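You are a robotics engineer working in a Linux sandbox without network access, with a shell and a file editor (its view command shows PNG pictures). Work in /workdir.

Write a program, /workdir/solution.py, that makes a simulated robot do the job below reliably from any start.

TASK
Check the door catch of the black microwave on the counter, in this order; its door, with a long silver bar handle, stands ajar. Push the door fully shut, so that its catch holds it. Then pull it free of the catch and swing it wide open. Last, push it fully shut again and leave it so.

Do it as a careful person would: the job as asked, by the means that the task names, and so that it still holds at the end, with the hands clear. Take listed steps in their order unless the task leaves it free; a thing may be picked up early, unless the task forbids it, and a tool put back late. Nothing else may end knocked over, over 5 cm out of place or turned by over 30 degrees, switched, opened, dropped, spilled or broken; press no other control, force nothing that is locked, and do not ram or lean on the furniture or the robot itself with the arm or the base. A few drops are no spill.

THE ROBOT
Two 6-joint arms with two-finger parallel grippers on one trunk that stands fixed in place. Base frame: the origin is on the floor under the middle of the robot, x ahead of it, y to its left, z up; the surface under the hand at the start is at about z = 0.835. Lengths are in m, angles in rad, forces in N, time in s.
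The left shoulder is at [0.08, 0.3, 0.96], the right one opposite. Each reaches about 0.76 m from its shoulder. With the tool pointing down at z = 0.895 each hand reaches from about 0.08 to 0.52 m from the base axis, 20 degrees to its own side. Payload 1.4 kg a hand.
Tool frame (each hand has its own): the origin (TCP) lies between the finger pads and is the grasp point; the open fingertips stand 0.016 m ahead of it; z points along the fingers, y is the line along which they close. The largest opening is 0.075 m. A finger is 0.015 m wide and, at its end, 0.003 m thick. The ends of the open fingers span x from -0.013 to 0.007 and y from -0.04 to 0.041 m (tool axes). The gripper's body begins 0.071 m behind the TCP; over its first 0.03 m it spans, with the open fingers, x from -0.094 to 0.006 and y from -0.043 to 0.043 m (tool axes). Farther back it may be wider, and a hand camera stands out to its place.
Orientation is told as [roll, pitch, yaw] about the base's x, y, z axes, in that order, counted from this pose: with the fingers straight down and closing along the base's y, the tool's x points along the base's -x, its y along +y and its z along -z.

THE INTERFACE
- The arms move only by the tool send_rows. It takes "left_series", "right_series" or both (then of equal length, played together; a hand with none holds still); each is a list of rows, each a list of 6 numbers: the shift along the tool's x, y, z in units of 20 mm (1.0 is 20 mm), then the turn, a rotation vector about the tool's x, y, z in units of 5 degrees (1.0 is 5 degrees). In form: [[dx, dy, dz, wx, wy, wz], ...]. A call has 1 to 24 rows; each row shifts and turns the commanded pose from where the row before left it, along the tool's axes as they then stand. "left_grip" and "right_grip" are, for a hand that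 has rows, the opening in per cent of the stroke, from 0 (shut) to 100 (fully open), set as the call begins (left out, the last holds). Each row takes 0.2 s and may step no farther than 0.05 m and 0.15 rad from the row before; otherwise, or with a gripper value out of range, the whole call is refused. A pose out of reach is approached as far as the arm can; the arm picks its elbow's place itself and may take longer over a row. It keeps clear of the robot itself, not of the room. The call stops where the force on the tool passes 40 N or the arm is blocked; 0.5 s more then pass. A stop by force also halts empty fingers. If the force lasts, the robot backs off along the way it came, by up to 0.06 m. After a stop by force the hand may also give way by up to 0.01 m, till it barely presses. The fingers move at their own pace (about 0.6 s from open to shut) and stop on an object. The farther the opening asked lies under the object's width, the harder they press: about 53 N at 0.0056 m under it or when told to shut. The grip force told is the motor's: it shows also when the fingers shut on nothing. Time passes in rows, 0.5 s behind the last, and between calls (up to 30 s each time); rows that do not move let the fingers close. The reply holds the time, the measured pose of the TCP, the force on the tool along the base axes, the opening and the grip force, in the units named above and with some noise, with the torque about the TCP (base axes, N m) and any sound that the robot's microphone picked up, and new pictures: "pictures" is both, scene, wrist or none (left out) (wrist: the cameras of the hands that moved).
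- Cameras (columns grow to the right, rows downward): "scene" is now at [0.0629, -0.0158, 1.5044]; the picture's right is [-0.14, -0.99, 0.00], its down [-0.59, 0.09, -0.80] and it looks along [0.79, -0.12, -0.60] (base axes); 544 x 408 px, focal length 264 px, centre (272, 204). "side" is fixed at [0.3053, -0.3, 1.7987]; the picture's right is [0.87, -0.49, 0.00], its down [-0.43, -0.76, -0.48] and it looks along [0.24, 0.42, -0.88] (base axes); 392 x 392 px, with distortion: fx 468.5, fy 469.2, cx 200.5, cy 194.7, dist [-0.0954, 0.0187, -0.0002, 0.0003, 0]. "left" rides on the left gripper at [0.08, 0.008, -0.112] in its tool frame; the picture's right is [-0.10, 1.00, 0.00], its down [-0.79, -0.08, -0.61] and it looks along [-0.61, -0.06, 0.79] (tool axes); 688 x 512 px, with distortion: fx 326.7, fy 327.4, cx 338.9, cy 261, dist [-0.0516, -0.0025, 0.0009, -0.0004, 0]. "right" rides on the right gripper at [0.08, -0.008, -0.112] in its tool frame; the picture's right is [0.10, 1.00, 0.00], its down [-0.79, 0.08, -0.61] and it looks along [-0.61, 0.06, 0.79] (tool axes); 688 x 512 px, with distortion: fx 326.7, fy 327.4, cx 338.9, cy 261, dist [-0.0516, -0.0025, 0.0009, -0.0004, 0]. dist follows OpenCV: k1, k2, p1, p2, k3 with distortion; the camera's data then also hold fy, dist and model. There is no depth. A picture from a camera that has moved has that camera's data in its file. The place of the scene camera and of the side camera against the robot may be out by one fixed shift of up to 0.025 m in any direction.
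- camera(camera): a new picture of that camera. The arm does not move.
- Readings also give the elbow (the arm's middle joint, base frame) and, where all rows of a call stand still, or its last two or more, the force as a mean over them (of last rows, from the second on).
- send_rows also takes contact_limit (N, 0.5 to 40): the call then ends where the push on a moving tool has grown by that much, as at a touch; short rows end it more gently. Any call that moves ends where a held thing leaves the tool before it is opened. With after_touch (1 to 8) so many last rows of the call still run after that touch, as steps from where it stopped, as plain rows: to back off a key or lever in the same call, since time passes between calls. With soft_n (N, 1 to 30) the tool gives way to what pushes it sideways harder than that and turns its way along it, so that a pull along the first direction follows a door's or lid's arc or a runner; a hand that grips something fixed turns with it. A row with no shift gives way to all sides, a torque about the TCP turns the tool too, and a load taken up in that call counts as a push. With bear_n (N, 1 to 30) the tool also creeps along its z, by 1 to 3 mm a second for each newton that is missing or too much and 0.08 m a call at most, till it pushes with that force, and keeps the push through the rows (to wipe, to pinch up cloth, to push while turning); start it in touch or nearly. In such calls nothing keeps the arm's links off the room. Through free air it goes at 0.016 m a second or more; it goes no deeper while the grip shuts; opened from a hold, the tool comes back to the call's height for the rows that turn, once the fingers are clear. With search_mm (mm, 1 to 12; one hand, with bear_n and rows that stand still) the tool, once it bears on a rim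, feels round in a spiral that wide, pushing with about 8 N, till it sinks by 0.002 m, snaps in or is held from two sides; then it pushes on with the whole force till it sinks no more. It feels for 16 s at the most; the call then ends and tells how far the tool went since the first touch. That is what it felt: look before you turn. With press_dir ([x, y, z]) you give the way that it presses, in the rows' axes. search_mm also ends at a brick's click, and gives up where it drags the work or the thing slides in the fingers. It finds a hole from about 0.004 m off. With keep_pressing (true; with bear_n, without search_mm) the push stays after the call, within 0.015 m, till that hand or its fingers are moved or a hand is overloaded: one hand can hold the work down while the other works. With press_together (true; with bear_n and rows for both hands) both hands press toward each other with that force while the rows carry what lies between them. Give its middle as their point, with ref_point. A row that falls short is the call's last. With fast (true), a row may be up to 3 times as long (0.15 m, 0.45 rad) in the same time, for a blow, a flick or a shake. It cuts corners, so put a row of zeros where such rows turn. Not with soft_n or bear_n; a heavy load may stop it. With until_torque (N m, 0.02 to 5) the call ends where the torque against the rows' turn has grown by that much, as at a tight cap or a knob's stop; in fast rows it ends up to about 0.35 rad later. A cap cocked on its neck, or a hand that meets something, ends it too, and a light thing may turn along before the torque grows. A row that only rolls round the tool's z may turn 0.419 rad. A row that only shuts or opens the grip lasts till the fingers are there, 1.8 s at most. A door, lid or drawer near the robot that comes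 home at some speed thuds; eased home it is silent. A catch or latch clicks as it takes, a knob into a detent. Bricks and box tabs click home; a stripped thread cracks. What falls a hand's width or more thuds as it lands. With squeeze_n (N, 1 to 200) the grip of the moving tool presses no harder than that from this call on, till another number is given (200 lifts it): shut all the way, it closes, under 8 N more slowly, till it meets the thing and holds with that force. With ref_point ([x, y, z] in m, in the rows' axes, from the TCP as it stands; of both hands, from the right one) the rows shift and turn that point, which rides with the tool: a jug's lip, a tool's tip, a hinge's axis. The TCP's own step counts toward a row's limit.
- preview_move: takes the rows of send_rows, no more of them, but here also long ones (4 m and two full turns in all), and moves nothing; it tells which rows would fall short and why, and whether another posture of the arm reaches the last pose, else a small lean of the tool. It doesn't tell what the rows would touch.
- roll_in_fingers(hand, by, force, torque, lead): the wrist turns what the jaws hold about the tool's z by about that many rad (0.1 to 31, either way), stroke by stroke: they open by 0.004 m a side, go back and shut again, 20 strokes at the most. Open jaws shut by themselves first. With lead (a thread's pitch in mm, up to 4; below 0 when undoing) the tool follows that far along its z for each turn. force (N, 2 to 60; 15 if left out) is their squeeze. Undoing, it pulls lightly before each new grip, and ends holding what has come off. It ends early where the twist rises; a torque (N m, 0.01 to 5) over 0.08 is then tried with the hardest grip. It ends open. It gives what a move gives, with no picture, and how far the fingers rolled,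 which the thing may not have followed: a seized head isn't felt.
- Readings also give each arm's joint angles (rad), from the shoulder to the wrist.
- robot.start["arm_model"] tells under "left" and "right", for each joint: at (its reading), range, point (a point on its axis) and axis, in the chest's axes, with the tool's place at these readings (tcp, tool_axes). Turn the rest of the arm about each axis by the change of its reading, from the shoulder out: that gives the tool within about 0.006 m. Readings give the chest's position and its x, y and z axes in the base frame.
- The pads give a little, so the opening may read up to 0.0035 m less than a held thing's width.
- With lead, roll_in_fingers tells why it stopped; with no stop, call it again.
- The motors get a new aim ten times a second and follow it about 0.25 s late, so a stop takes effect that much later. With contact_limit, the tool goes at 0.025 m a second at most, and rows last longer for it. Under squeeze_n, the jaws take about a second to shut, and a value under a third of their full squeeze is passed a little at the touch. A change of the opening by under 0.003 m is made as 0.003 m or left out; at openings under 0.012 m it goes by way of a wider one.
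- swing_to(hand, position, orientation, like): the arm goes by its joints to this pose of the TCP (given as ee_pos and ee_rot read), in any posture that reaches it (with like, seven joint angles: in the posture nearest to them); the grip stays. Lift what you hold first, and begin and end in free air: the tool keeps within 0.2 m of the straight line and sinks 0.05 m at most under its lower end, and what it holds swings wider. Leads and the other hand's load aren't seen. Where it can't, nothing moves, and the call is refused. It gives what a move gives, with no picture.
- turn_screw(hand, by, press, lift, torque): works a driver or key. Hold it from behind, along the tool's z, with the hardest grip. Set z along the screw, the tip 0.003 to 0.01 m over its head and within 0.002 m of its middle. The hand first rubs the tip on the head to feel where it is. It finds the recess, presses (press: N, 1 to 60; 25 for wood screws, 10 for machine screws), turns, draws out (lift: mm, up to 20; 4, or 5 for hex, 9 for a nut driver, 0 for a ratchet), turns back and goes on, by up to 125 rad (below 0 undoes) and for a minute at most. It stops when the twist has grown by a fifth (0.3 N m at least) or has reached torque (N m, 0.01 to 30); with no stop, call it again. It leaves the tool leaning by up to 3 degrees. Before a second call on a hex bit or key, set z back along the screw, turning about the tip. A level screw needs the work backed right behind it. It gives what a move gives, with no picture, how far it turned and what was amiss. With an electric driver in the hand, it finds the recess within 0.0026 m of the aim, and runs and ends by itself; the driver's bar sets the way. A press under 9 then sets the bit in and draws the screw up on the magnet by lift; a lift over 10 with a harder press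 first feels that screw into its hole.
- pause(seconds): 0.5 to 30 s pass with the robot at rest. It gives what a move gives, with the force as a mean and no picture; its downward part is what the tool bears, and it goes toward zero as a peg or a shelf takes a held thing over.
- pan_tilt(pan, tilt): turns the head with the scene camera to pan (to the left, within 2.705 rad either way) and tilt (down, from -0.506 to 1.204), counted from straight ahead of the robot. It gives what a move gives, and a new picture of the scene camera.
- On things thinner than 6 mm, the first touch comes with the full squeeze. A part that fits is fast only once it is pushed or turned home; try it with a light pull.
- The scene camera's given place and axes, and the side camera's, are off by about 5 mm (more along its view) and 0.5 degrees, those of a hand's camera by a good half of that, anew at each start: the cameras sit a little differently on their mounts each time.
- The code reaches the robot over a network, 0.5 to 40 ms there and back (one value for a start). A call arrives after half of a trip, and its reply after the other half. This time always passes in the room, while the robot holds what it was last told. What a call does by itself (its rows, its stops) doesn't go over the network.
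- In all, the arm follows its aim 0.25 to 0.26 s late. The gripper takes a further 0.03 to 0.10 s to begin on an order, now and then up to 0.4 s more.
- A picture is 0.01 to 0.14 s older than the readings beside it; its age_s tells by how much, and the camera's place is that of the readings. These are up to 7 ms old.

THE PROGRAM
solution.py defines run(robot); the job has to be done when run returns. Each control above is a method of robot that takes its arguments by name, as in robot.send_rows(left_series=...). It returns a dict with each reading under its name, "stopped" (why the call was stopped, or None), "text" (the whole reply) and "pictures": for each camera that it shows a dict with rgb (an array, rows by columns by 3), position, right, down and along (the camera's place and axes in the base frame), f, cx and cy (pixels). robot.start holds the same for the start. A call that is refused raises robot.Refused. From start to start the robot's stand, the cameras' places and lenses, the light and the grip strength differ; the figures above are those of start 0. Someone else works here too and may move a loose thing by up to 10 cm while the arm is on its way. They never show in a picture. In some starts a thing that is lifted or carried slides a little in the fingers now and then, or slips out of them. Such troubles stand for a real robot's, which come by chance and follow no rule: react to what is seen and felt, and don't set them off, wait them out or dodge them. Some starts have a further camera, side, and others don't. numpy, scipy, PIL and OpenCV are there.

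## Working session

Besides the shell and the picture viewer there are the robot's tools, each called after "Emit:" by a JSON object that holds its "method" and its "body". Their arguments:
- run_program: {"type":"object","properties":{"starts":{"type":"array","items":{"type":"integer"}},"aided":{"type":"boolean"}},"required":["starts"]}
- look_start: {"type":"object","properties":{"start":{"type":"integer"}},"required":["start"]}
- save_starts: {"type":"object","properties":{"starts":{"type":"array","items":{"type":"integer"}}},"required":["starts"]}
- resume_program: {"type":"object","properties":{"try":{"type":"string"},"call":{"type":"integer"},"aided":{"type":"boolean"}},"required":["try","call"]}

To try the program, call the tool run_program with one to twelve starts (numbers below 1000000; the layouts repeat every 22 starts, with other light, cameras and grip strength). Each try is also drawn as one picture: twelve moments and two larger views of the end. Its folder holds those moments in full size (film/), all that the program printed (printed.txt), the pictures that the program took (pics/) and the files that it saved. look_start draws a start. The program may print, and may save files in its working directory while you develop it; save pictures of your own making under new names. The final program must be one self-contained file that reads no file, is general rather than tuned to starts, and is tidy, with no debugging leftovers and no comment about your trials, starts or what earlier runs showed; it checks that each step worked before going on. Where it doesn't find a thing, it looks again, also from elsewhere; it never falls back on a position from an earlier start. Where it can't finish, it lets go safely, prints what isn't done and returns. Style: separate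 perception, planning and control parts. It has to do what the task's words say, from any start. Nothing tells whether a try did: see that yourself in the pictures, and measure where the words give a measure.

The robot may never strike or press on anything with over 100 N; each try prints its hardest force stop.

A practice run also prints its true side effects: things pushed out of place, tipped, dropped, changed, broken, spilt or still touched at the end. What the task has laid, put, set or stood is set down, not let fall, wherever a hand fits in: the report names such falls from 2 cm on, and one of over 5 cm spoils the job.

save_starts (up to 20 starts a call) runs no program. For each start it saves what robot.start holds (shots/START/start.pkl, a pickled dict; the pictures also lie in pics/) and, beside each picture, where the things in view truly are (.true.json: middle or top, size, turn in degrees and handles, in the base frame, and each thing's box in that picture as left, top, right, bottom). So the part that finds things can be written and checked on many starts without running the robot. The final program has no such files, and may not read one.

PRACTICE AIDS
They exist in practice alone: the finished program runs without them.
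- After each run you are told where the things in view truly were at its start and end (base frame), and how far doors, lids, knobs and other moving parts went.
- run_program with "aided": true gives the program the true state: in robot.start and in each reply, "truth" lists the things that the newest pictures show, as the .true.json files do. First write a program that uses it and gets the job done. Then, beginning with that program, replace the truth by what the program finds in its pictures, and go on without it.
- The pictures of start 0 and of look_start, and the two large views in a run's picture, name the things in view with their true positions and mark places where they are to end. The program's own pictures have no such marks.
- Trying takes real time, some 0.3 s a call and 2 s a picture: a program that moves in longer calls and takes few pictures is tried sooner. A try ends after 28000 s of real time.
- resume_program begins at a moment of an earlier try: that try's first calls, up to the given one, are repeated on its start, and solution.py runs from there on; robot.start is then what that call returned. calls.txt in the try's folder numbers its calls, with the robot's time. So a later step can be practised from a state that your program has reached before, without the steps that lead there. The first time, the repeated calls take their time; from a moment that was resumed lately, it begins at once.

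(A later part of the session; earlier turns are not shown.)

```bash
cd /workdir; python3 -c "
import pickle,json,numpy as np
for i in range(40):
    s=pickle.load(open(f'shots/{i}/start.pkl','rb'))
    t={x['name']:x for x in json.load(open(f'shots/{i}/pics/000_scene.true.json'))['things']}
    d=t['microwave door']; h=np.array(d['handles'][0]); p=np.array(d['pivot']); v=h-p
    k=t.get('microwave power dial')
    print(i,d['pivot'],d['handles'][0],d['now'],round(np.hypot(*v[:2]),4),round(np.degrees(np.arctan2(v[1],v[0])),1),k and k['axis'],np.round(s['left_ee_pos'],2),np.round(s['right_ee_pos'],2),s['head pan, tilt'],'side' in s['pictures'] and s['pictures']['side']['position'])
"
python3 -c "
import pickle,numpy as np,cv2
ims=[]
for i,(x,y) in [(0,(205,125)),(4,(235,15)),(8,(250,40)),(19,(185,45))]:
    s=pickle.load(open(f'shots/{i}/start.pkl','rb'))
    im=s['pictures']['scene']['rgb'][:,:,::-1].copy()
    c=im[y:y+185,x:x+175]
    c=(255*(c/255.)**0.6).astype(np.uint8)
    ims.append(cv2.resize(c,None,fx=4,fy=4,interpolation=cv2.INTER_CUBIC))
cv2.imwrite('pics/z.png',np.vstack([np.hstack(ims[:2]),np.hstack(ims[2:])]))
"
```

```text
0 [0.843, 0.017, 0.985] [0.532, -0.056, 0.991] 25.0 0.3195 -166.8 [0.71, -0.71, 0.0] [0.4  0.3  0.89] [ 0.31 -0.3   0.88] [-0.143, 0.639] [ 0.3053 -0.3     1.7987]
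1 [0.843, -0.054, 0.985] [0.532, -0.126, 0.991] 25.0 0.3192 -167.0 [0.71, -0.71, 0.0] [0.39 0.3  0.89] [ 0.3  -0.3   0.88] [-0.314, 0.808] [-0.1836 -1.368   1.7001]
2 [0.808, -0.018, 0.985] [0.497, -0.091, 0.991] 25.0 0.3195 -166.8 [0.71, -0.71, 0.0] [0.4  0.3  0.89] [ 0.31 -0.3   0.88] [-0.159, 0.703] [ 0.6384 -0.1757  1.8188]
3 [0.843, 0.017, 0.985] [0.532, -0.056, 0.991] 25.0 0.3195 -166.8 [0.71, -0.71, 0.0] [0.4  0.3  0.89] [ 0.31 -0.3   0.88] [0.033, 0.641] [ 0.4841 -0.2822  1.8121]
4 [0.843, -0.054, 0.985] [0.532, -0.126, 0.991] 25.0 0.3192 -167.0 [0.71, -0.71, 0.0] [0.4  0.3  0.89] [ 0.31 -0.3   0.88] [-0.133, 0.965] [ 0.3276 -0.2551  1.8552]
5 [0.808, -0.018, 0.985] [0.497, -0.091, 0.991] 25.0 0.3195 -166.8 [0.71, -0.71, 0.0] [0.4  0.3  0.89] [ 0.31 -0.3   0.88] [-0.117, 0.737] [ 0.149  -0.2478  1.8053]
6 [0.843, 0.017, 0.985] [0.532, -0.056, 0.991] 25.0 0.3195 -166.8 [0.71, -0.71, 0.0] [0.4  0.3  0.88] [ 0.3  -0.3   0.88] [-0.047, 0.737] [ 0.3109 -0.4458  2.1224]
7 [0.843, -0.054, 0.985] [0.532, -0.126, 0.991] 25.0 0.3192 -167.0 [0.71, -0.71, 0.0] [0.4  0.3  0.88] [ 0.31 -0.3   0.88] [-0.225, 0.803] [ 0.3933 -0.233   1.8649]
8 [0.808, -0.018, 0.985] [0.497, -0.091, 0.991] 25.0 0.3195 -166.8 [0.71, -0.71, 0.0] [0.4  0.3  0.89] [ 0.31 -0.3   0.88] [-0.03, 0.941] [ 0.2908 -0.2502  2.1957]
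9 [0.843, 0.017, 0.985] [0.532, -0.056, 0.991] 25.0 0.3195 -166.8 [0.71, -0.71, 0.0] [0.39 0.3  0.89] [ 0.31 -0.3   0.88] [0.152, 0.806] [ 0.2794 -0.2531  2.1708]
10 [0.843, -0.054, 0.985] [0.532, -0.126, 0.991] 25.0 0.3192 -167.0 [0.71, -0.71, 0.0] [0.4  0.3  0.89] [ 0.31 -0.3   0.88] [0.154, 0.745] [ 0.3722 -0.3465  2.1974]
11 [0.808, -0.018, 0.985] [0.497, -0.091, 0.991] 25.0 0.3195 -166.8 [0.71, -0.71, 0.0] [0.4  0.3  0.89] [ 0.31 -0.3   0.88] [-0.257, 0.796] [ 0.3249 -0.3257  2.1807]
12 [0.843, -0.054, 0.985] [0.532, -0.126, 0.991] 25.0 0.3192 -167.0 [0.71, -0.71, 0.0] [0.4  0.3  0.89] [ 0.31 -0.3   0.88] [-0.096, 0.983] [ 0.2282 -0.4975  2.1345]
13 [0.808, -0.018, 0.985] [0.497, -0.091, 0.991] 25.0 0.3195 -166.8 [0.71, -0.71, 0.0] [0.4  0.3  0.89] [ 0.31 -0.3   0.88] [-0.037, 0.705] [ 0.6187 -0.2086  1.8196]
14 [0.843, -0.054, 0.985] [0.532, -0.126, 0.991] 25.0 0.3192 -167.0 [0.71, -0.71, 0.0] [0.4  0.3  0.89] [ 0.31 -0.3   0.88] [-0.243, 0.939] [ 0.4861 -0.2977  1.8473]
15 [0.808, -0.018, 0.985] [0.497, -0.091, 0.991] 25.0 0.3195 -166.8 [0.71, -0.71, 0.0] [0.4  0.3  0.88] [ 0.3  -0.3   0.88] [-0.257, 0.672] [ 0.2399 -0.2273  2.1942]
16 [0.808, -0.018, 0.985] [0.497, -0.091, 0.991] 25.0 0.3195 -166.8 [0.71, -0.71, 0.0] [0.4  0.3  0.89] [ 0.3  -0.3   0.88] [-0.03, 0.719] [ 0.2474 -0.2827  1.8192]
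17 [0.808, -0.018, 0.985] [0.497, -0.091, 0.991] 25.0 0.3195 -166.8 [0.71, -0.71, 0.0] [0.4  0.3  0.89] [ 0.31 -0.3   0.88] [-0.271, 0.864] [ 0.2397 -0.4092  2.1483]
18 [0.808, -0.018, 0.985] [0.497, -0.091, 0.991] 25.0 0.3195 -166.8 [0.71, -0.71, 0.0] [0.4  0.3  0.89] [ 0.31 -0.3   0.88] [-0.236, 0.826] [ 0.3543 -0.2001  1.8498]
19 [0.808, -0.018, 0.985] [0.497, -0.091, 0.991] 25.0 0.3195 -166.8 [0.71, -0.71, 0.0] [0.4  0.3  0.88] [ 0.31 -0.3   0.88] [-0.258, 0.911] [ 0.6846 -0.1513  1.8063]
20 [0.808, -0.018, 0.985] [0.497, -0.091, 0.991] 25.0 0.3195 -166.8 [0.71, -0.71, 0.0] [0.4  0.3  0.89] [ 0.31 -0.3   0.88] [-0.33, 0.883] [ 0.6314 -0.2261  1.8122]
21 [0.808, -0.018, 0.985] [0.497, -0.091, 0.991] 25.0 0.3195 -166.8 [0.71, -0.71, 0.0] [0.4  0.3  0.88] [ 0.31 -0.3   0.88] [0.094, 0.883] [ 0.3487 -0.6367  1.6043]
22 [0.843, 0.017, 0.985] [0.532, -0.056, 0.991] 25.0 0.3195 -166.8 [0.71, -0.71, 0.0] [0.4  0.3  0.89] [ 0.31 -0.3   0.88] [0.045, 0.663] [ 0.0283 -1.0061  1.519 ]
23 [0.843, -0.054, 0.985] [0.532, -0.126, 0.991] 25.0 0.3192 -167.0 [0.71, -0.71, 0.0] [0.39 0.3  0.89] [ 0.3  -0.3   0.88] [-0.223, 0.71] [ 0.304  -0.3581  1.822 ]
24 [0.808, -0.018, 0.985] [0.497, -0.091, 0.991] 25.0 0.3195 -166.8 [0.71, -0.71, 0.0] [0.4  0.3  0.89] [ 0.31 -0.3   0.88] [-0.176, 0.672] [ 0.3786 -0.2375  1.8439]
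25 [0.843, 0.017, 0.985] [0.532, -0.056, 0.991] 25.0 0.3195 -166.8 [0.71, -0.71, 0.0] [0.4  0.3  0.88] [ 0.31 -0.3   0.88] [-0.241, 0.841] [ 0.5276 -0.3785  2.1428]
26 [0.843, -0.054, 0.985] [0.532, -0.126, 0.991] 25.0 0.3192 -167.0 [0.71, -0.71, 0.0] [0.4  0.3  0.88] [ 0.31 -0.3   0.88] [0.086, 0.819] [ 0.3417 -0.4669  2.1591]
27 [0.808, -0.018, 0.985] [0.497, -0.091, 0.991] 25.0 0.3195 -166.8 [0.71, -0.71, 0.0] [0.4  0.3  0.89] [ 0.31 -0.3   0.88] [-0.094, 0.82] [ 0.4747 -0.2719  1.8322]
28 [0.843, 0.017, 0.985] [0.532, -0.056, 0.991] 25.0 0.3195 -166.8 [0.71, -0.71, 0.0] [0.4  0.3  0.89] [ 0.3  -0.3   0.88] [0.112, 0.771] [ 0.1792 -0.7424  1.311 ]
29 [0.843, -0.054, 0.985] [0.532, -0.126, 0.991] 25.0 0.3192 -167.0 [0.71, -0.71, 0.0] [0.4  0.3  0.88] [ 0.31 -0.3   0.88] [-0.014, 0.967] [ 0.3357 -0.3251  1.8372]
30 [0.808, -0.018, 0.985] [0.497, -0.091, 0.991] 25.0 0.3195 -166.8 [0.71, -0.71, 0.0] [0.4  0.3  0.89] [ 0.31 -0.3   0.88] [-0.059, 0.852] [ 0.2506 -0.2401  1.8315]
31 [0.843, 0.017, 0.985] [0.532, -0.056, 0.991] 25.0 0.3195 -166.8 [0.71, -0.71, 0.0] [0.39 0.3  0.89] [ 0.31 -0.3   0.88] [0.08, 0.696] [ 0.4792 -0.259   1.8166]
32 [0.843, -0.054, 0.985] [0.532, -0.126, 0.991] 25.0 0.3192 -167.0 [0.71, -0.71, 0.0] [0.4  0.3  0.88] [ 0.31 -0.3   0.88] [0.033, 0.892] [0.1555 0.1094 1.8254]
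33 [0.808, -0.018, 0.985] [0.497, -0.091, 0.991] 25.0 0.3195 -166.8 [0.71, -0.71, 0.0] [0.4  0.3  0.89] [ 0.31 -0.3   0.88] [-0.197, 0.742] [ 0.1427 -0.4384  1.7172]
34 [0.843, -0.054, 0.985] [0.532, -0.126, 0.991] 25.0 0.3192 -167.0 [0.71, -0.71, 0.0] [0.4  0.3  0.89] [ 0.31 -0.3   0.88] [0.093, 1.058] [ 0.2812 -0.2852  1.8424]
35 [0.808, -0.018, 0.985] [0.497, -0.091, 0.991] 25.0 0.3195 -166.8 [0.71, -0.71, 0.0] [0.4  0.3  0.89] [ 0.31 -0.3   0.88] [-0.052, 0.707] [ 0.4061 -0.3318  1.8153]
36 [0.843, -0.054, 0.985] [0.532, -0.126, 0.991] 25.0 0.3192 -167.0 [0.71, -0.71, 0.0] [0.4  0.3  0.89] [ 0.31 -0.3   0.88] [-0.075, 0.834] [ 0.2063 -0.8038  1.345 ]
37 [0.808, -0.018, 0.985] [0.497, -0.091, 0.991] 25.0 0.3195 -166.8 [0.71, -0.71, 0.0] [0.4  0.3  0.88] [ 0.3  -0.3   0.88] [-0.171, 0.789] [ 0.342  -0.2117  1.8502]
38 [0.808, -0.018, 0.985] [0.497, -0.091, 0.991] 25.0 0.3195 -166.8 [0.71, -0.71, 0.0] [0.4  0.3  0.89] [ 0.3  -0.3   0.88] [-0.213, 0.911] [ 0.3682 -0.2199  1.8501]
39 [0.808, -0.018, 0.985] [0.497, -0.091, 0.991] 25.0 0.3195 -166.8 [0.71, -0.71, 0.0] [0.4  0.3  0.88] [ 0.31 -0.3   0.88] [0.009, 0.689] [-0.0134 -0.824   1.81  ]
```

View /workdir/pics/z.png

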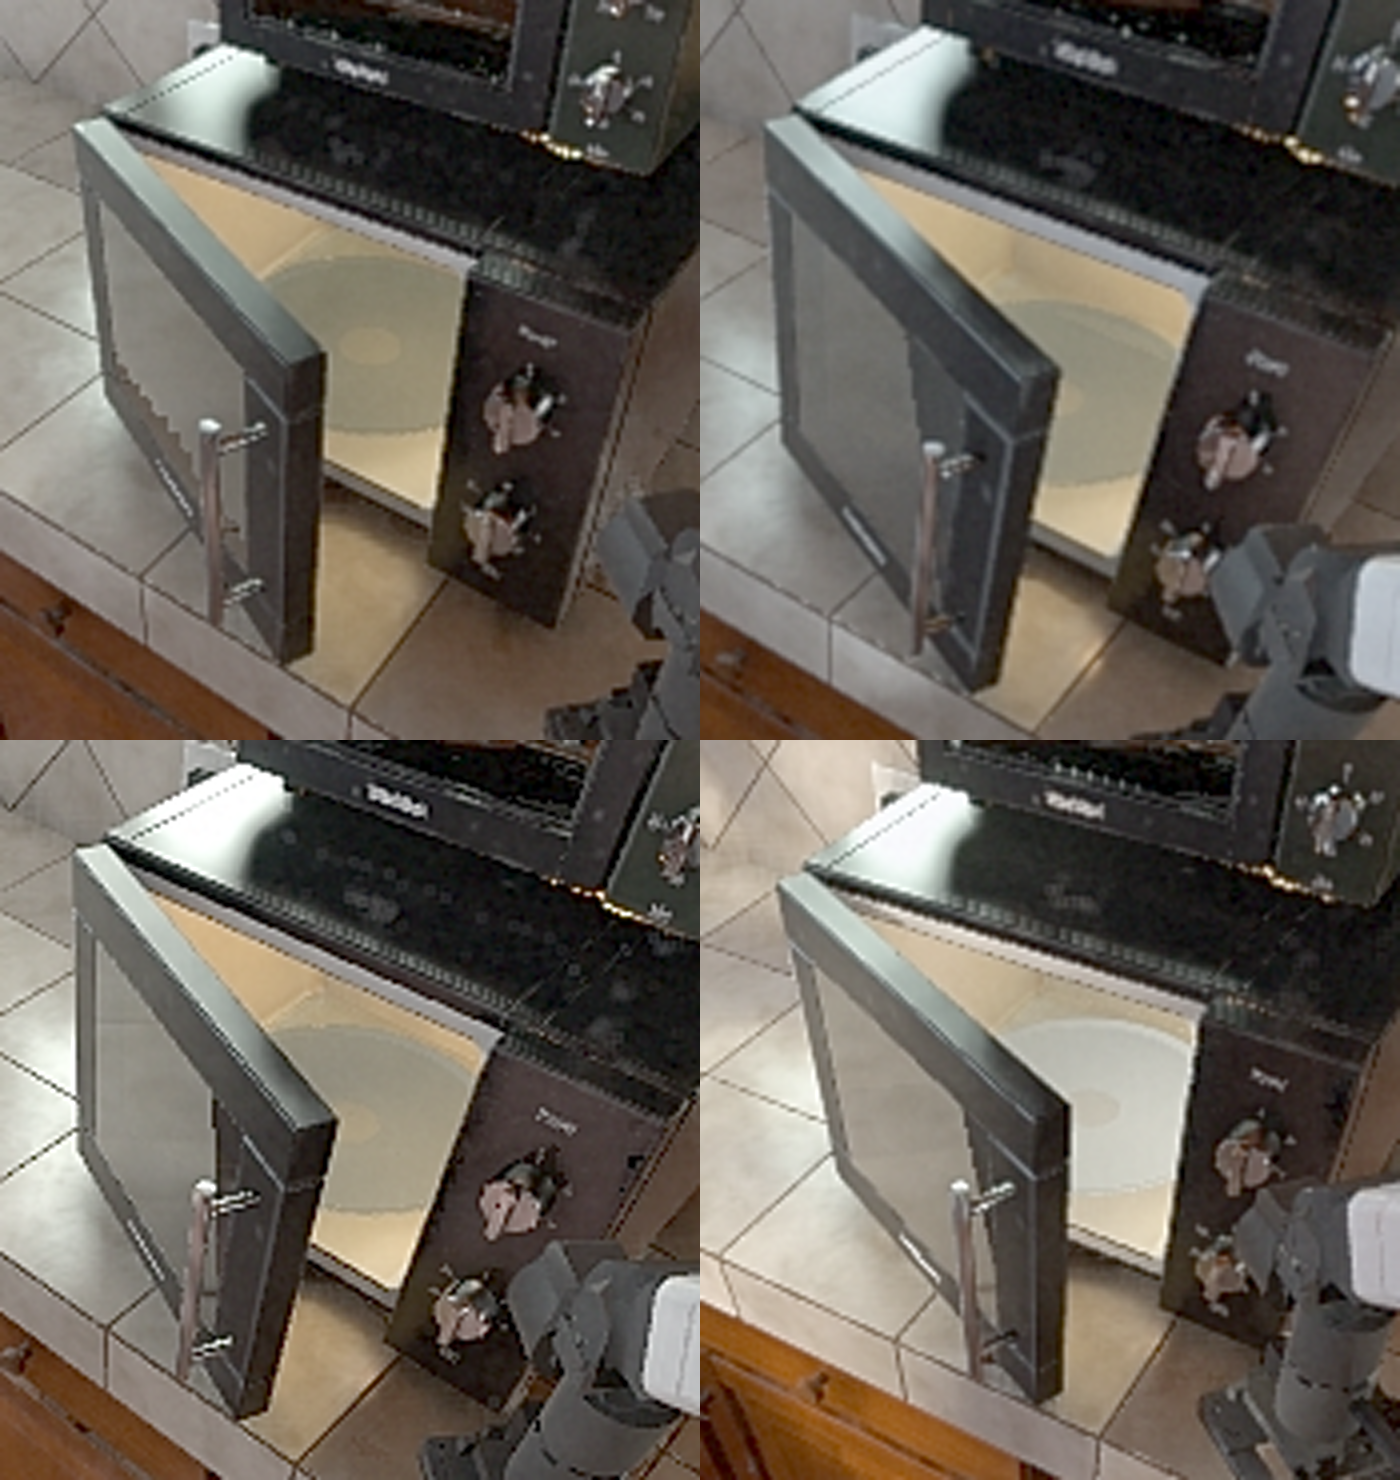

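```bash
mkdir -p /workdir/dev; cd /workdir; cat > dev/kin.py <<'E'
import numpy as np
from scipy.spatial.transform import Rotation as Rot
from scipy.optimize import least_squares
def rv(v): return Rot.from_rotvec(v).as_matrix()
class Kin:
    def __init__(s,start,hand):
        m=start['arm_model'][hand]; A=np.array(start['chest axes']).T; c=np.array(start['chest position'])
        s.q0=np.array(m['at']); s.rng=np.array(m['range']); s.pt=np.array(m['point'])@A.T+c; s.ax=np.array(m['axis'])@A.T
        s.tcp=A@np.array(m['tcp'])+c; s.R=A@np.array(m['tool_axes']).T
        s.free=np.flatnonzero(s.rng[:,1]>s.rng[:,0])
    def fk(s,q,full=False):
        R=np.eye(3);t=np.zeros(3);P=[];Ax=[]
        for j in s.free:
            P.append(R@s.pt[j]+t);Ax.append(R@s.ax[j])
            r=rv(s.ax[j]*(q[j]-s.q0[j])); t=t+R@(s.pt[j]-r@s.pt[j]); R=R@r
        if full: return R@s.tcp+t,R@s.R,np.array(P),np.array(Ax)
        return R@s.tcp+t,R@s.R
    def ik(s,p,R,q=None):
        q=(s.q0 if q is None else q).copy()
        for _ in range(100):
            pp,RR,P,Ax=s.fk(q,True)
            e=np.r_[p-pp,0.2*Rot.from_matrix(R@RR.T).as_rotvec()]
            if np.linalg.norm(e)<1e-5: break
            J=np.vstack([np.cross(Ax,pp-P).T,0.2*Ax.T])
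            d=np.linalg.solve(J.T@J+1e-4*np.eye(6),J.T@e)
            d*=min(1,0.3/np.abs(d).max())
            q[s.free]+=d; q=np.clip(q,s.rng[:,0],s.rng[:,1]); q[3]=max(q[3],0.3)
        return q,np.linalg.norm(e)
def level(yaw,pitch=0):
    z=np.array([np.cos(yaw)*np.cos(pitch),np.sin(yaw)*np.cos(pitch),-np.sin(pitch)]); y=np.array([-np.sin(yaw),np.cos(yaw),0])
    return np.column_stack([np.cross(y,z),y,z])
E
cat > dev/reach.py <<'E'
import pickle,sys; sys.path.insert(0,'dev')
from kin import *
s=pickle.load(open('shots/0/start.pkl','rb'))
for piv in [(0.843,0.017),(0.843,-0.054),(0.808,-0.018)]:
  for hand in ['left','right']:
    k=Kin(s,hand); print(piv,hand,' slant:',list(range(-15,91,15)))
    for th in [-2,10,25,40,55,70,85,95]:
        a=np.radians(-141.9-th); h=np.r_[np.array(piv)+0.3193*np.array([np.cos(a),np.sin(a)]),1.0]
        out=[]
        for sl in range(-15,91,15):
            q,e=k.ik(h,level(np.radians(-45-th+sl)))
            mar=np.minimum(q-k.rng[:,0],k.rng[:,1]-q)[k.free]
            out.append('   ----    ' if e>1e-3 else 'e%.2f m%.2f'%(q[3]-0.24,mar.min()))
        print('%4d'%th,' | '.join(out))
E
python3 dev/reach.py
```

```text
(0.843, 0.017) left  slant: [-15, 0, 15, 30, 45, 60, 75, 90]
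  -2 e0.73 m0.93 | e0.81 m1.01 | e0.74 m0.95 | e0.49 m0.69 |    ----     |    ----     |    ----     |    ----    
  10 e1.12 m0.87 | e1.26 m0.85 | e1.30 m0.83 | e1.25 m0.86 | e1.09 m0.84 | e0.82 m0.52 | e0.24 m0.23 |    ----    
  25 e1.31 m0.44 | e1.51 m0.74 | e1.64 m0.69 | e1.70 m0.67 | e1.67 m0.68 | e1.57 m0.72 | e1.40 m0.57 | e1.15 m0.27
  40 e1.25 m0.01 | e1.50 m0.29 | e1.70 m0.59 | e1.85 m0.61 | e1.93 m0.59 | e1.94 m0.58 | e1.88 m0.60 | e1.75 m0.65
  55    ----     |    ----     | e1.49 m0.10 | e1.71 m0.39 | e1.88 m0.60 | e2.00 m0.57 | e2.05 m0.55 | e2.03 m0.56
  70    ----     |    ----     |    ----     |    ----     | e1.53 m0.22 | e1.73 m0.52 | e1.89 m0.60 | e1.98 m0.57
  85    ----     |    ----     |    ----     |    ----     |    ----     | e1.15 m0.11 | e1.41 m0.39 | e1.61 m0.70
  95    ----     |    ----     |    ----     |    ----     |    ----     |    ----     | e0.86 m0.16 | e1.18 m0.44
(0.843, 0.017) right  slant: [-15, 0, 15, 30, 45, 60, 75, 90]
  -2 e1.17 m0.01 | e1.43 m0.29 | e1.64 m0.60 | e1.79 m0.63 | e1.88 m0.61 | e1.89 m0.60 | e1.83 m0.62 | e1.69 m0.67
  10    ----     |    ----     | e1.49 m0.21 | e1.70 m0.51 | e1.86 m0.61 | e1.96 m0.58 | e1.99 m0.57 | e1.95 m0.58
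  25    ----     |    ----     |    ----     | e1.32 m0.04 | e1.57 m0.32 | e1.76 m0.64 | e1.90 m0.60 | e1.97 m0.58
  40    ----     |    ----     |    ----     |    ----     |    ----     | e1.23 m0.20 | e1.48 m0.49 | e1.66 m0.69
  55    ----     |    ----     |    ----     |    ----     |    ----     |    ----     | e0.59 m0.13 | e1.00 m0.41
  70    ----     |    ----     |    ----     |    ----     |    ----     |    ----     |    ----     |    ----    
  85    ----     |    ----     |    ----     |    ----     |    ----     |    ----     |    ----     |    ----    
  95    ----     |    ----     |    ----     |    ----     |    ----     |    ----     |    ----     |    ----    
(0.843, -0.054) left  slant: [-15, 0, 15, 30, 45, 60, 75, 90]
  -2    ----     |    ----     |    ----     |    ----     |    ----     |    ----     |    ----     |    ----    
  10 e0.77 m0.98 | e0.93 m1.00 | e0.95 m0.99 | e0.84 m1.04 | e0.56 m0.76 |    ----     |    ----     |    ----    
  25 e1.10 m0.57 | e1.31 m0.83 | e1.43 m0.78 | e1.46 m0.77 | e1.40 m0.79 | e1.26 m0.80 | e1.02 m0.49 | e0.63 m0.20
  40 e1.11 m0.14 | e1.38 m0.43 | e1.58 m0.72 | e1.71 m0.67 | e1.76 m0.65 | e1.74 m0.65 | e1.65 m0.69 | e1.48 m0.57
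  55    ----     |    ----     | e1.44 m0.26 | e1.65 m0.56 | e1.81 m0.63 | e1.90 m0.60 | e1.92 m0.59 | e1.86 m0.61
  70    ----     |    ----     |    ----     | e1.29 m0.09 | e1.53 m0.38 | e1.72 m0.66 | e1.85 m0.61 | e1.91 m0.59
  85    ----     |    ----     |    ----     |    ----     |    ----     | e1.22 m0.24 | e1.46 m0.54 | e1.63 m0.70
  95    ----     |    ----     |    ----     |    ----     |    ----     | e0.53 m0.01 | e0.97 m0.28 | e1.25 m0.58
(0.843, -0.054) right  slant: [-15, 0, 15, 30, 45, 60, 75, 90]
  -2 e1.36 m0.14 | e1.59 m0.43 | e1.77 m0.64 | e1.89 m0.60 | e1.94 m0.59 | e1.91 m0.59 | e1.81 m0.63 | e1.66 m0.53
  10    ----     | e1.47 m0.06 | e1.69 m0.34 | e1.87 m0.61 | e2.00 m0.57 | e2.06 m0.55 | e2.06 m0.55 | e1.98 m0.57
  25    ----     |    ----     |    ----     | e1.60 m0.15 | e1.80 m0.45 | e1.96 m0.58 | e2.06 m0.55 | e2.10 m0.54
  40    ----     |    ----     |    ----     |    ----     | e1.30 m0.01 | e1.55 m0.29 | e1.75 m0.60 | e1.89 m0.60
  55    ----     |    ----     |    ----     |    ----     |    ----     |    ----     | e1.12 m0.20 | e1.38 m0.50
  70    ----     |    ----     |    ----     |    ----     |    ----     |    ----     |    ----     |    ----    
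  85    ----     |    ----     |    ----     |    ----     |    ----     |    ----     |    ----     |    ----    
  95    ----     |    ----     |    ----     |    ----     |    ----     |    ----     |    ----     |    ----    
(0.808, -0.018) left  slant: [-15, 0, 15, 30, 45, 60, 75, 90]
  -2 e0.77 m0.98 | e0.81 m1.02 | e0.71 m0.91 | e0.37 m0.58 |    ----     |    ----     |    ----     |    ----    
  10 e1.18 m0.89 | e1.29 m0.84 | e1.30 m0.83 | e1.22 m0.87 | e1.04 m0.74 | e0.73 m0.44 |    ----     |    ----    
  25 e1.41 m0.54 | e1.59 m0.71 | e1.69 m0.67 | e1.72 m0.66 | e1.67 m0.68 | e1.55 m0.73 | e1.36 m0.47 | e1.09 m0.18
  40 e1.40 m0.09 | e1.63 m0.38 | e1.81 m0.63 | e1.93 m0.59 | e1.99 m0.57 | e1.98 m0.57 | e1.89 m0.60 | e1.74 m0.56
  55    ----     |    ----     | e1.66 m0.19 | e1.86 m0.49 | e2.01 m0.56 | e2.10 m0.54 | e2.13 m0.53 | e2.08 m0.54
  70    ----     |    ----     |    ----     | e1.50 m0.02 | e1.72 m0.30 | e1.90 m0.60 | e2.03 m0.56 | e2.10 m0.54
  85    ----     |    ----     |    ----     |    ----     |    ----     | e1.41 m0.16 | e1.63 m0.46 | e1.80 m0.63
  95    ----     |    ----     |    ----     |    ----     |    ----     |    ----     | e1.19 m0.20 | e1.44 m0.50
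(0.808, -0.018) right  slant: [-15, 0, 15, 30, 45, 60, 75, 90]
  -2 e1.46 m0.04 | e1.69 m0.32 | e1.87 m0.61 | e2.00 m0.57 | e2.07 m0.55 | e2.06 m0.55 | e1.99 m0.57 | e1.85 m0.60
  10    ----     |    ----     | e1.75 m0.22 | e1.93 m0.53 | e2.08 m0.55 | e2.16 m0.53 | e2.17 m0.52 | e2.12 m0.53
  25    ----     |    ----     |    ----     | e1.60 m0.04 | e1.82 m0.33 | e1.99 m0.57 | e2.11 m0.54 | e2.17 m0.52
  40    ----     |    ----     |    ----     |    ----     |    ----     | e1.53 m0.18 | e1.74 m0.48 | e1.90 m0.60
  55    ----     |    ----     |    ----     |    ----     |    ----     |    ----     | e1.05 m0.11 | e1.33 m0.39
  70    ----     |    ----     |    ----     |    ----     |    ----     |    ----     |    ----     |    ----    
  85    ----     |    ----     |    ----     |    ----     |    ----     |    ----     |    ----     |    ----    
  95    ----     |    ----     |    ----     |    ----     |    ----     |    ----     |    ----     |    ----    
```

```bash
cd /workdir; cat > dev/head.py <<'E'
import numpy as np, pickle
from scipy.spatial.transform import Rotation as Rot
DOWN=np.diag([-1.,1,-1])
def rv(v): return Rot.from_rotvec(v).as_matrix()
def level(yaw,pitch=0):
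    z=np.array([np.cos(yaw)*np.cos(pitch),np.sin(yaw)*np.cos(pitch),-np.sin(pitch)]); y=np.array([-np.sin(yaw),np.cos(yaw),0])
    return np.column_stack([np.cross(y,z),y,z])
LOG=[]
np.set_printoptions(precision=3,suppress=True,linewidth=200)
class Arm:
    def __init__(s,robot,hand):
        s.robot=robot;s.hand=hand;s.r=robot.start;s.p,s.R=s.pose()
    def pose(s):
        return np.array(s.r[s.hand+'_ee_pos']),Rot.from_euler('xyz',s.r[s.hand+'_ee_rot']).as_matrix()@DOWN
    def go(s,poses,tag='',step=0.025,turn=0.12,grip=None,hold=0,**kw):
        rows=[];p,R=s.p,s.R
        for tp,tR in poses:
            w=Rot.from_matrix(R.T@tR).as_rotvec(); d=tp-p
            n=max(1,int(np.ceil(max(np.linalg.norm(d)/step,np.linalg.norm(w)/turn))))
            for i in range(n):
                rows.append(list(R.T@d/n/0.02)+list(np.degrees(w/n)/5)); R=R@rv(w/n)
            p=tp
        rows+=[[0.]*6]*hold
        if grip is not None: kw[s.hand+'_grip']=grip
        pics=kw.pop('pictures',None)
        for i in range(0,len(rows),24):
            if pics and i+24>=len(rows): kw['pictures']=pics
            s.r=s.robot.send_rows(**{s.hand+'_series':[[float(x) for x in r] for r in rows[i:i+24]]},**kw)
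            if s.r['stopped']: break
        s.p,s.R=p,R
        mp,mR=s.pose(); r=s.r; h=s.hand
        door=[t for t in r.get('truth') or [] if t['name']=='microwave door']
        extra=[l for l in r['text'].split('\n') if not l.startswith(('left_','right_','chest','head','time'))]
        print(tag,h,'t',r['time'],'cmd',p,'err mm',((mp-p)*1000).round(1),'deg',np.degrees(Rot.from_matrix(mR@R.T).as_rotvec()).round(1),'F',r[h+'_ft_force'],'w',r[h+'_grip_width'],r[h+'_grip_force'],'stop',r['stopped'],'door',door and door[0]['now'],extra)
        LOG.append((tag,r))
        if r['stopped']: s.p,s.R=mp,mR
        return r
E
cat dev/head.py > solution.py; cat >> solution.py <<'E'
def run(robot):
    try: job(robot)
    finally: pickle.dump(LOG,open('log.pkl','wb'))
def job(robot):
    LOG.append(('start',robot.start))
    d=[t for t in robot.start['truth'] if t['name']=='microwave door'][0]
    piv=np.array(d['pivot'][:2])
    def at(th,sl,back=0,z=1.005):
        a=np.radians(-141.9-th); h=np.r_[piv+0.3193*np.array([np.cos(a),np.sin(a)]),z]
        R=level(np.radians(-45-th+sl)); return h-back*R[:,2],R
    A=Arm(robot,'right'); L=Arm(robot,'left')
    A.go([(np.r_[A.p[:2],1.0],A.R)],'up')
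    A.go([],'still',hold=2)
    A.go([],'still',hold=2)
    A.go([at(25,58,0.11)],'pre',pictures='both')
    print([k for k in A.r])
    A.go([],'still',hold=2)
    A.go([at(25,58,0.05)],'pre2',pictures='both')
    A.go([at(25,58,-0.005)],'at',step=0.01,pictures='both')
    A.go([],'grip',hold=4,grip=0,pictures='both')
    for th in [15,8,5,3,1,0,-1,-2,-3]:
        A.go([at(th,33+th,-0.005)],'shut%d'%th,step=0.006,hold=2,**({'pictures':'scene'} if th in(3,0) else {}))
    A.go([at(0,33,-0.005)],'ease',step=0.006,hold=2)
    A.go([],'open',hold=2,grip=50,pictures='both')
    A.go([at(0,33,0.1)],'back',step=0.015,pictures='both')
    A.go([at(0,33,-0.005)],'at',step=0.015)
    A.go([],'grip',hold=4,grip=0)
    for th in [1,2,3,4,6,8,12,20,28]:
        A.go([at(th,33+th,-0.005)],'pull%d'%th,step=0.006,hold=2)
    A.go([],'open',hold=2,grip=60,pictures='both')
    A.go([at(28,61,0.1)],'back',step=0.015,pictures='both')
    A.go([(np.array([0.36,-0.3,1.03]),A.R)],'park')
    L.go([(np.r_[L.p[:2],1.0],L.R)],'up')
    L.go([at(28,50,0.11)],'pre',pictures='both')
    L.go([at(28,50,-0.005)],'at',step=0.012,pictures='both')
    L.go([],'grip',hold=4,grip=0)
    sl=lambda th:50+(th-28)*35/67
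    for a,b in [(30,50),(52,70),(72,84),(86,94)]:
        L.go([at(th,sl(th),-0.005) for th in range(a,b+1,2)],'swing%d'%b,hold=2,pictures='both')
    L.go([at(th,sl(th),-0.005) for th in range(92,27,-2)],'swingback',hold=2,pictures='both')
    L.go([],'open',hold=2,grip=60)
    L.go([at(28,50,0.11)],'back',pictures='both')
E
```

```text
(no output)
```

Emit:
{"method": "run_program", "body": {"starts": [0], "aided": true}}

```text
start 0: the program ran to its end; ended at 85 s after 46 calls; force stops 0; side effects: none; picture: runs/003_start0/film.png
truly, at the start (base frame, m): microwave door middle [0.686, -0.055, 0.991], turned to 25.0 degrees (shut 0.0, open 100.0); microwave timer dial middle [0.549, -0.257, 0.943], turned to -0.0 degrees (shut 0.0, open 300.0); microwave power dial middle [0.549, -0.257, 1.051], turned to 180.0 degrees (shut 0.0, open 180.0); sandwich press middle [0.294, -0.69, 0.866], turned -135.0 degrees; top tool drawer middle [0.527, -0.456, 0.592], slid to 0.0 (shut 0.0, open 0.39)
truly, at the end (base frame, m): microwave door middle [0.683, -0.047, 0.991], turned to 27.8 degrees (shut 0.0, open 100.0); microwave power dial middle [0.549, -0.257, 1.051], turned to 180.0 degrees (shut 0.0, open 180.0); microwave timer dial middle [0.549, -0.257, 0.943], turned to -0.0 degrees (shut 0.0, open 300.0); toaster oven timer dial middle [0.68, -0.342, 1.208], turned to -0.0 degrees (shut 0.0, open 270.0); sandwich press plate middle [0.276, -0.672, 0.921], turned to -0.0 degrees (shut 0.0, open 100.0); toaster oven temperature dial middle [0.68, -0.342, 1.284], turned to 0.0 degrees (shut 0.0, open 270.0); sandwich press middle [0.294, -0.69, 0.866], turned -135.0 degrees
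truly, parts that move: microwave door turns from 0 (shut) to 100 (open) degrees: 25 at the start, 0 to 91.9 on the way, 27.8 at the end; microwave timer dial turns from 0 (shut) to 300 (open) degrees: -0 at the start, -0 to -0 on the way, -0 at the end; microwave power dial turns from 0 (shut) to 180 (open) degrees: 180 at the start, 180 to 180 on the way, 180 at the end; top tool drawer slides from 0 (shut) to 390 (open) mm: 0 at the start, 0 to 0 on the way, 0 at the end; toaster oven timer dial turns from 0 (shut) to 270 (open) degrees: -0 at the start, -0 to -0 on the way, -0 at the end; microwave turntable turns from 0 (shut) to 90 (open) degrees: 0 at the start, 0 to 0 on the way, 0 at the end; toaster oven door turns from 0 (shut) to 88 (open) degrees: -0 at the start, -0 to -0 on the way, -0 at the end; toaster oven temperature dial turns from 0 (shut) to 270 (open) degrees: 0 at the start, 0 to 0 on the way, 0 at the end
, -2.094]"]
park right t 54.4 cmd [ 0.36 -0.3   1.03] err mm [2.6 0.5 5.1] deg [-0.5 -0.4 -0.1] F [1.2, 2.2, -0.9] w 0.0447 0.1 stop None door 24.8 ["right joints allow a turn about the tool's z of: [1.396, -1.92]"]
up left t 55.9 cmd [0.397 0.299 1.   ] err mm [-1.1 -0.5 -1.8] deg [-0.1  0.2 -0. ] F [-5.2, 0.2, -3.1] w 0.075 0.0 stop None door 24.8 ["left joints allow a turn about the tool's z of: [2.094, -2.094]"]
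pre left t 59.4 cmd [0.427 0.004 1.005] err mm [0.3 0.3 4.7] deg [-0.4 -0.   0.1] F [0.2, 0.2, 4.1] w 0.075 0.2 stop None door 24.8 ["left joints allow a turn about the tool's z of: [1.92, -1.92]"]
at left t 61.9 cmd [ 0.533 -0.041  1.005] err mm [-3.   0.1  4. ] deg [-0.5 -0.4  0.3] F [-6.1, 3.5, 0.5] w 0.075 0.1 stop None door 24.8 ["left joints allow a turn about the tool's z of: [1.92, -1.92]"]
grip left t 63.7 cmd [ 0.533 -0.041  1.005] err mm [-6.1 -5.5  4.2] deg [-0.3 -0.5 -1.5] F [-5.1, 2.3, 0.0] w 0.0118 52.9 stop None door 26.0 ["left joints allow a turn about the tool's z of: [1.92, -1.92]"]
swing50 left t 66.8 cmd [0.535 0.08  1.005] err mm [ -8.2 -17.8   2.8] deg [ 0.1 -0.9 -4.2] F [-0.1, -2.9, 0.3] w 0.0117 52.9 stop None door 45.4 ["left joints allow a turn about the tool's z of: [1.92, -1.92]"]
swing70 left t 69.7 cmd [0.576 0.182 1.005] err mm [-15.1 -18.    1.9] deg [ 0.1 -0.8 -5.3] F [-5.7, -0.9, 0.9] w 0.0117 52.9 stop None door 64.6 ["left joints allow a turn about the tool's z of: [1.92, -1.92]"]
swing84 left t 72.1 cmd [0.624 0.242 1.005] err mm [-10.9  -6.7   1.9] deg [ 0.2 -0.9 -3.4] F [-6.7, 0.3, 0.5] w 0.0118 53.0 stop None door 80.9 ["left joints allow a turn about the tool's z of: [1.92, -1.92]"]
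swing94 left t 74.0 cmd [0.667 0.277 1.005] err mm [-7.3 -3.8  2.4] deg [ 0.2 -0.8 -2.1] F [-7.9, -0.1, 0.1] w 0.0117 52.4 stop None door 91.9 ["left joints allow a turn about the tool's z of: [1.92, -1.92]"]
swingback left t 82.0 cmd [ 0.533 -0.041  1.005] err mm [-5.7  1.8  4.1] deg [ 0.2 -0.5  0.3] F [-5.6, 3.0, 1.7] w 0.0118 52.9 stop None door 27.8 ["left joints allow a turn about the tool's z of: [1.92, -1.92]"]
open left t 83.6 cmd [ 0.533 -0.041  1.005] err mm [-6.4  1.4  4.4] deg [ 0.2 -0.6  0.2] F [-0.2, 0.3, -0.7] w 0.0449 0.0 stop None door 27.8 ["left joints allow a turn about the tool's z of: [1.92, -1.92]"]
back left t 85.1 cmd [0.427 0.004 1.005] err mm [ 1.1 -0.5 -4.2] deg [ 0.5  0.5 -0.3] F [4.8, -3.7, -2.6] w 0.0449 0.1 stop None door 27.8 ["left joints allow a turn about the tool's z of: [1.92, -1.92]"]
```

```bash
cd /workdir; ls runs/003_start0 runs/003_start0/pics | head -80; sed 's/"[a-z]* joints allow[^"]*"//' runs/003_start0/printed.txt | head -36
```

```text
runs/003_start0:
calls.txt
film
film.png
log.pkl
pics
printed.txt
solution.py

runs/003_start0/pics:
000_left.json
000_left.png
000_right.json
000_right.png
000_scene.json
000_scene.png
000_side.json
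000_side.png
004_right.json
004_right.png
004_scene.json
004_scene.png
006_right.json
006_right.png
006_scene.json
006_scene.png
007_right.json
007_right.png
007_scene.json
007_scene.png
008_right.json
008_right.png
008_scene.json
008_scene.png
013_scene.json
013_scene.png
015_scene.json
015_scene.png
020_right.json
020_right.png
020_scene.json
020_scene.png
021_right.json
021_right.png
021_scene.json
021_scene.png
036_right.json
036_right.png
036_scene.json
036_scene.png
037_right.json
037_right.png
037_scene.json
037_scene.png
040_left.json
040_left.png
040_scene.json
040_scene.png
041_left.json
041_left.png
041_scene.json
041_scene.png
043_left.json
043_left.png
043_scene.json
043_scene.png
044_left.json
044_left.png
044_scene.json
044_scene.png
045_left.json
045_left.png
045_scene.json
045_scene.png
046_left.json
046_left.png
046_scene.json
046_scene.png
049_left.json
049_left.png
up right t 1.6 cmd [ 0.306 -0.298  1.   ] err mm [-1.2  1.  -3.9] deg [-0.   0.7  0.1] F [-3.8, -0.2, -4.4] w 0.075 0.1 stop None door 25.0 []
still right t 2.5 cmd [ 0.306 -0.298  1.   ] err mm [-1.1  0.5 -3.8] deg [-0.   0.7 -0.1] F [-0.4, 0.0, -1.0] w 0.075 0.1 stop None door 25.0 []
still right t 3.4 cmd [ 0.306 -0.298  1.   ] err mm [-1.1  0.5 -3.8] deg [-0.   0.7 -0.1] F [-0.3, -0.6, -3.2] w 0.075 0.2 stop None door 25.0 []
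pre right t 6.7 cmd [ 0.424 -0.032  1.005] err mm [ 0.7 -0.6  3.7] deg [ 0.7 -0.   0.3] F [0.4, -0.1, 2.6] w 0.075 0.0 stop None door 25.0 []
['stopped', 'text', 'time', 'left_ee_pos', 'left_ee_rot', 'left_ft_force', 'left_torque', 'left_grip_width', 'left_grip_force', 'left_joint angles', 'left_elbow', 'right_ee_pos', 'right_ee_rot', 'right_ft_force', 'right_torque', 'right_grip_width', 'right_grip_force', 'right_joint angles', 'right_elbow', , 'chest position', 'chest axes', 'head pan, tilt', 'truth', 'pictures']
still right t 7.6 cmd [ 0.424 -0.032  1.005] err mm [ 0.7 -0.4  3.8] deg [ 0.7 -0.   0.3] F [1.2, 0.5, 1.9] w 0.075 0.2 stop None door 25.0 []
pre2 right t 8.8 cmd [ 0.483 -0.045  1.005] err mm [-2.4 -1.5  2.8] deg [ 0.4 -0.3  0.2] F [-3.4, -3.6, 0.9] w 0.075 0.1 stop None door 25.0 []
at right t 10.5 cmd [ 0.537 -0.056  1.005] err mm [-2.6 -0.8  3.5] deg [-0.1 -0.2  0.3] F [-4.2, -3.3, 0.1] w 0.075 0.1 stop None door 24.7 []
grip right t 12.2 cmd [ 0.537 -0.056  1.005] err mm [-2.2 -1.5  2.6] deg [-1.6  0.3  0.1] F [-4.4, -2.8, 1.9] w 0.0117 52.7 stop None door 24.8 []
shut15 right t 15.2 cmd [ 0.554 -0.109  1.005] err mm [-3.5  3.1  2. ] deg [-2.2  0.4  0.1] F [-1.8, 0.6, 1.2] w 0.0118 52.5 stop None door 15.8 []
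shut8 right t 17.5 cmd [ 0.572 -0.144  1.005] err mm [-0.5 -2.4  2. ] deg [-2.2  0.3 -0.9] F [0.2, 1.9, 1.0] w 0.0117 53.3 stop None door 7.6 []
shut5 right t 19.0 cmd [ 0.58  -0.158  1.005] err mm [-1.6 -1.3  1.5] deg [-2.2  0.3 -0.6] F [-1.2, 1.9, 0.9] w 0.0117 52.8 stop None door 5.0 []
shut3 right t 20.3 cmd [ 0.587 -0.168  1.005] err mm [-2.5 -0.4  1.3] deg [-2.2  0.3 -0. ] F [-2.4, -0.2, 0.6] w 0.0117 52.8 stop None door 3.2 []
shut1 right t 21.6 cmd [ 0.593 -0.177  1.005] err mm [-5.5  3.9  1.2] deg [-2.3  0.3  0.5] F [-7.8, -0.7, 0.3] w 0.0117 53.6 stop None door 2.2 []
shut0 right t 22.8 cmd [ 0.597 -0.181  1.005] err mm [-8.   7.2  1.1] deg [-2.3  0.3  0.5] F [-10.9, 0.0, -0.1] w 0.0117 53.0 stop None door 2.0 []
shut-1 right t 23.9 cmd [ 0.6   -0.185  1.005] err mm [-10.3   9.8   1. ] deg [-2.3  0.3  0.8] F [-15.1, 0.5, 1.0] w 0.0117 52.6 stop None door 1.8 []
shut-2 right t 25.0 cmd [ 0.604 -0.19   1.005] err mm [-11.5  10.7   1. ] deg [-2.2  0.4  1.2] F [-17.3, -0.8, 1.9] w 0.0117 53.3 stop None door 1.0 []
shut-3 right t 26.1 cmd [ 0.607 -0.194  1.005] err mm [-12.4  11.2   0.9] deg [-2.2  0.6  1.1] F [-18.8, -0.7, 2.0] w 0.0117 52.7 stop None door 0.2 [, 'heard: click']
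ease right t 27.6 cmd [ 0.597 -0.181  1.005] err mm [-2.8 -0.   1.4] deg [-2.1  0.6  0.8] F [-4.9, -2.1, 2.1] w 0.0117 52.9 stop None door 0.2 []
open right t 29.2 cmd [ 0.597 -0.181  1.005] err mm [-2.8  0.1  1.7] deg [-2.3  0.6  1. ] F [0.6, 0.6, -0.3] w 0.0376 0.0 stop None door 0.0 []
back right t 31.1 cmd [ 0.494 -0.159  1.005] err mm [ 2.1  0.  -3.9] deg [-0.2  0.7  0. ] F [3.4, 1.3, -1.8] w 0.0376 0.1 stop None door 0.0 []
at right t 33.0 cmd [ 0.597 -0.181  1.005] err mm [-2.7  0.4  3.2] deg [ 0.1 -0.3 -0. ] F [-6.0, -1.4, 0.7] w 0.0376 0.1 stop None door 0.0 []
grip right t 34.5 cmd [ 0.597 -0.181  1.005] err mm [-2.2 -1.1  3.6] deg [-1.7  0.1 -0.1] F [-3.9, 0.0, 0.7] w 0.0118 53.1 stop None door -0.0 []
pull1 right t 35.7 cmd [ 0.593 -0.177  1.005] err mm [ 0.3 -2.9  3.6] deg [-1.7  0.1  0.1] F [-3.0, -1.6, 0.7] w 0.0117 52.7 stop None door 0.0 []
pull2 right t 36.8 cmd [ 0.59  -0.172  1.005] err mm [ 3.1 -6.8  3.7] deg [-1.7  0.1 -0. ] F [2.0, -2.8, 1.5] w 0.0117 53.1 stop None door 0.1 []
pull3 right t 37.9 cmd [ 0.587 -0.168  1.005] err mm [  5.5 -10.8   4.1] deg [-1.7  0.1  0. ] F [6.7, -4.3, 0.2] w 0.0117 53.0 stop None door 0.1 []
pull4 right t 39.0 cmd [ 0.583 -0.163  1.005] err mm [  8.  -14.4   4.2] deg [-1.7  0.1 -0.1] F [9.6, -4.7, 1.0] w 0.0117 53.1 stop None door 0.2 []
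pull6 right t 40.3 cmd [ 0.577 -0.154  1.005] err mm [ 3.6 -7.5  3.9] deg [-2.1  0.3 -1.5] F [4.1, 1.8, 1.5] w 0.0117 52.8 stop None door 3.9 []
pull8 right t 41.6 cmd [ 0.572 -0.144  1.005] err mm [ 4.5 -9.7  4.1] deg [-2.1  0.3 -1.7] F [5.6, 1.3, 3.1] w 0.0117 53.1 stop None door 5.4 []
pull12 right t 43.4 cmd [ 0.561 -0.125  1.005] err mm [  4.1 -11.5   4.3] deg [-1.9  0.3 -2. ] F [3.8, -1.6, 1.8] w 0.0117 53.2 stop None door 9.1 []
pull20 right t 45.9 cmd [ 0.544 -0.083  1.005] err mm [  1.6 -12.5   4.6] deg [-1.9  0.5 -1.8] F [-0.4, -2.8, 1.8] w 0.0118 52.8 stop None door 17.0 []
pull28 right t 48.4 cmd [ 0.534 -0.04   1.005] err mm [ -0.1 -14.3   5.1] deg [-1.9  0.5 -2.6] F [-4.0, -4.8, 2.2] w 0.0117 53.3 stop None door 24.8 []
open right t 49.5 cmd [ 0.534 -0.04   1.005] err mm [ 0.2 -7.2  5.2] deg [-0.3  0.1 -1. ] F [-3.4, -5.4, 0.8] w 0.0447 0.1 stop None door 24.8 []
back right t 51.4 cmd [ 0.431 -0.018  1.005] err mm [ 3.   1.3 -4.4] deg [-0.3  0.7  0. ] F [3.5, 2.5, -1.7] w 0.0447 0.0 stop None door 24.8 []
park right t 54.4 cmd [ 0.36 -0.3   1.03] err mm [2.6 0.5 5.1] deg [-0.5 -0.4 -0.1] F [1.2, 2.2, -0.9] w 0.0447 0.1 stop None door 24.8 []
up left t 55.9 cmd [0.397 0.299 1.   ] err mm [-1.1 -0.5 -1.8] deg [-0.1  0.2 -0. ] F [-5.2, 0.2, -3.1] w 0.075 0.0 stop None door 24.8 []
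```

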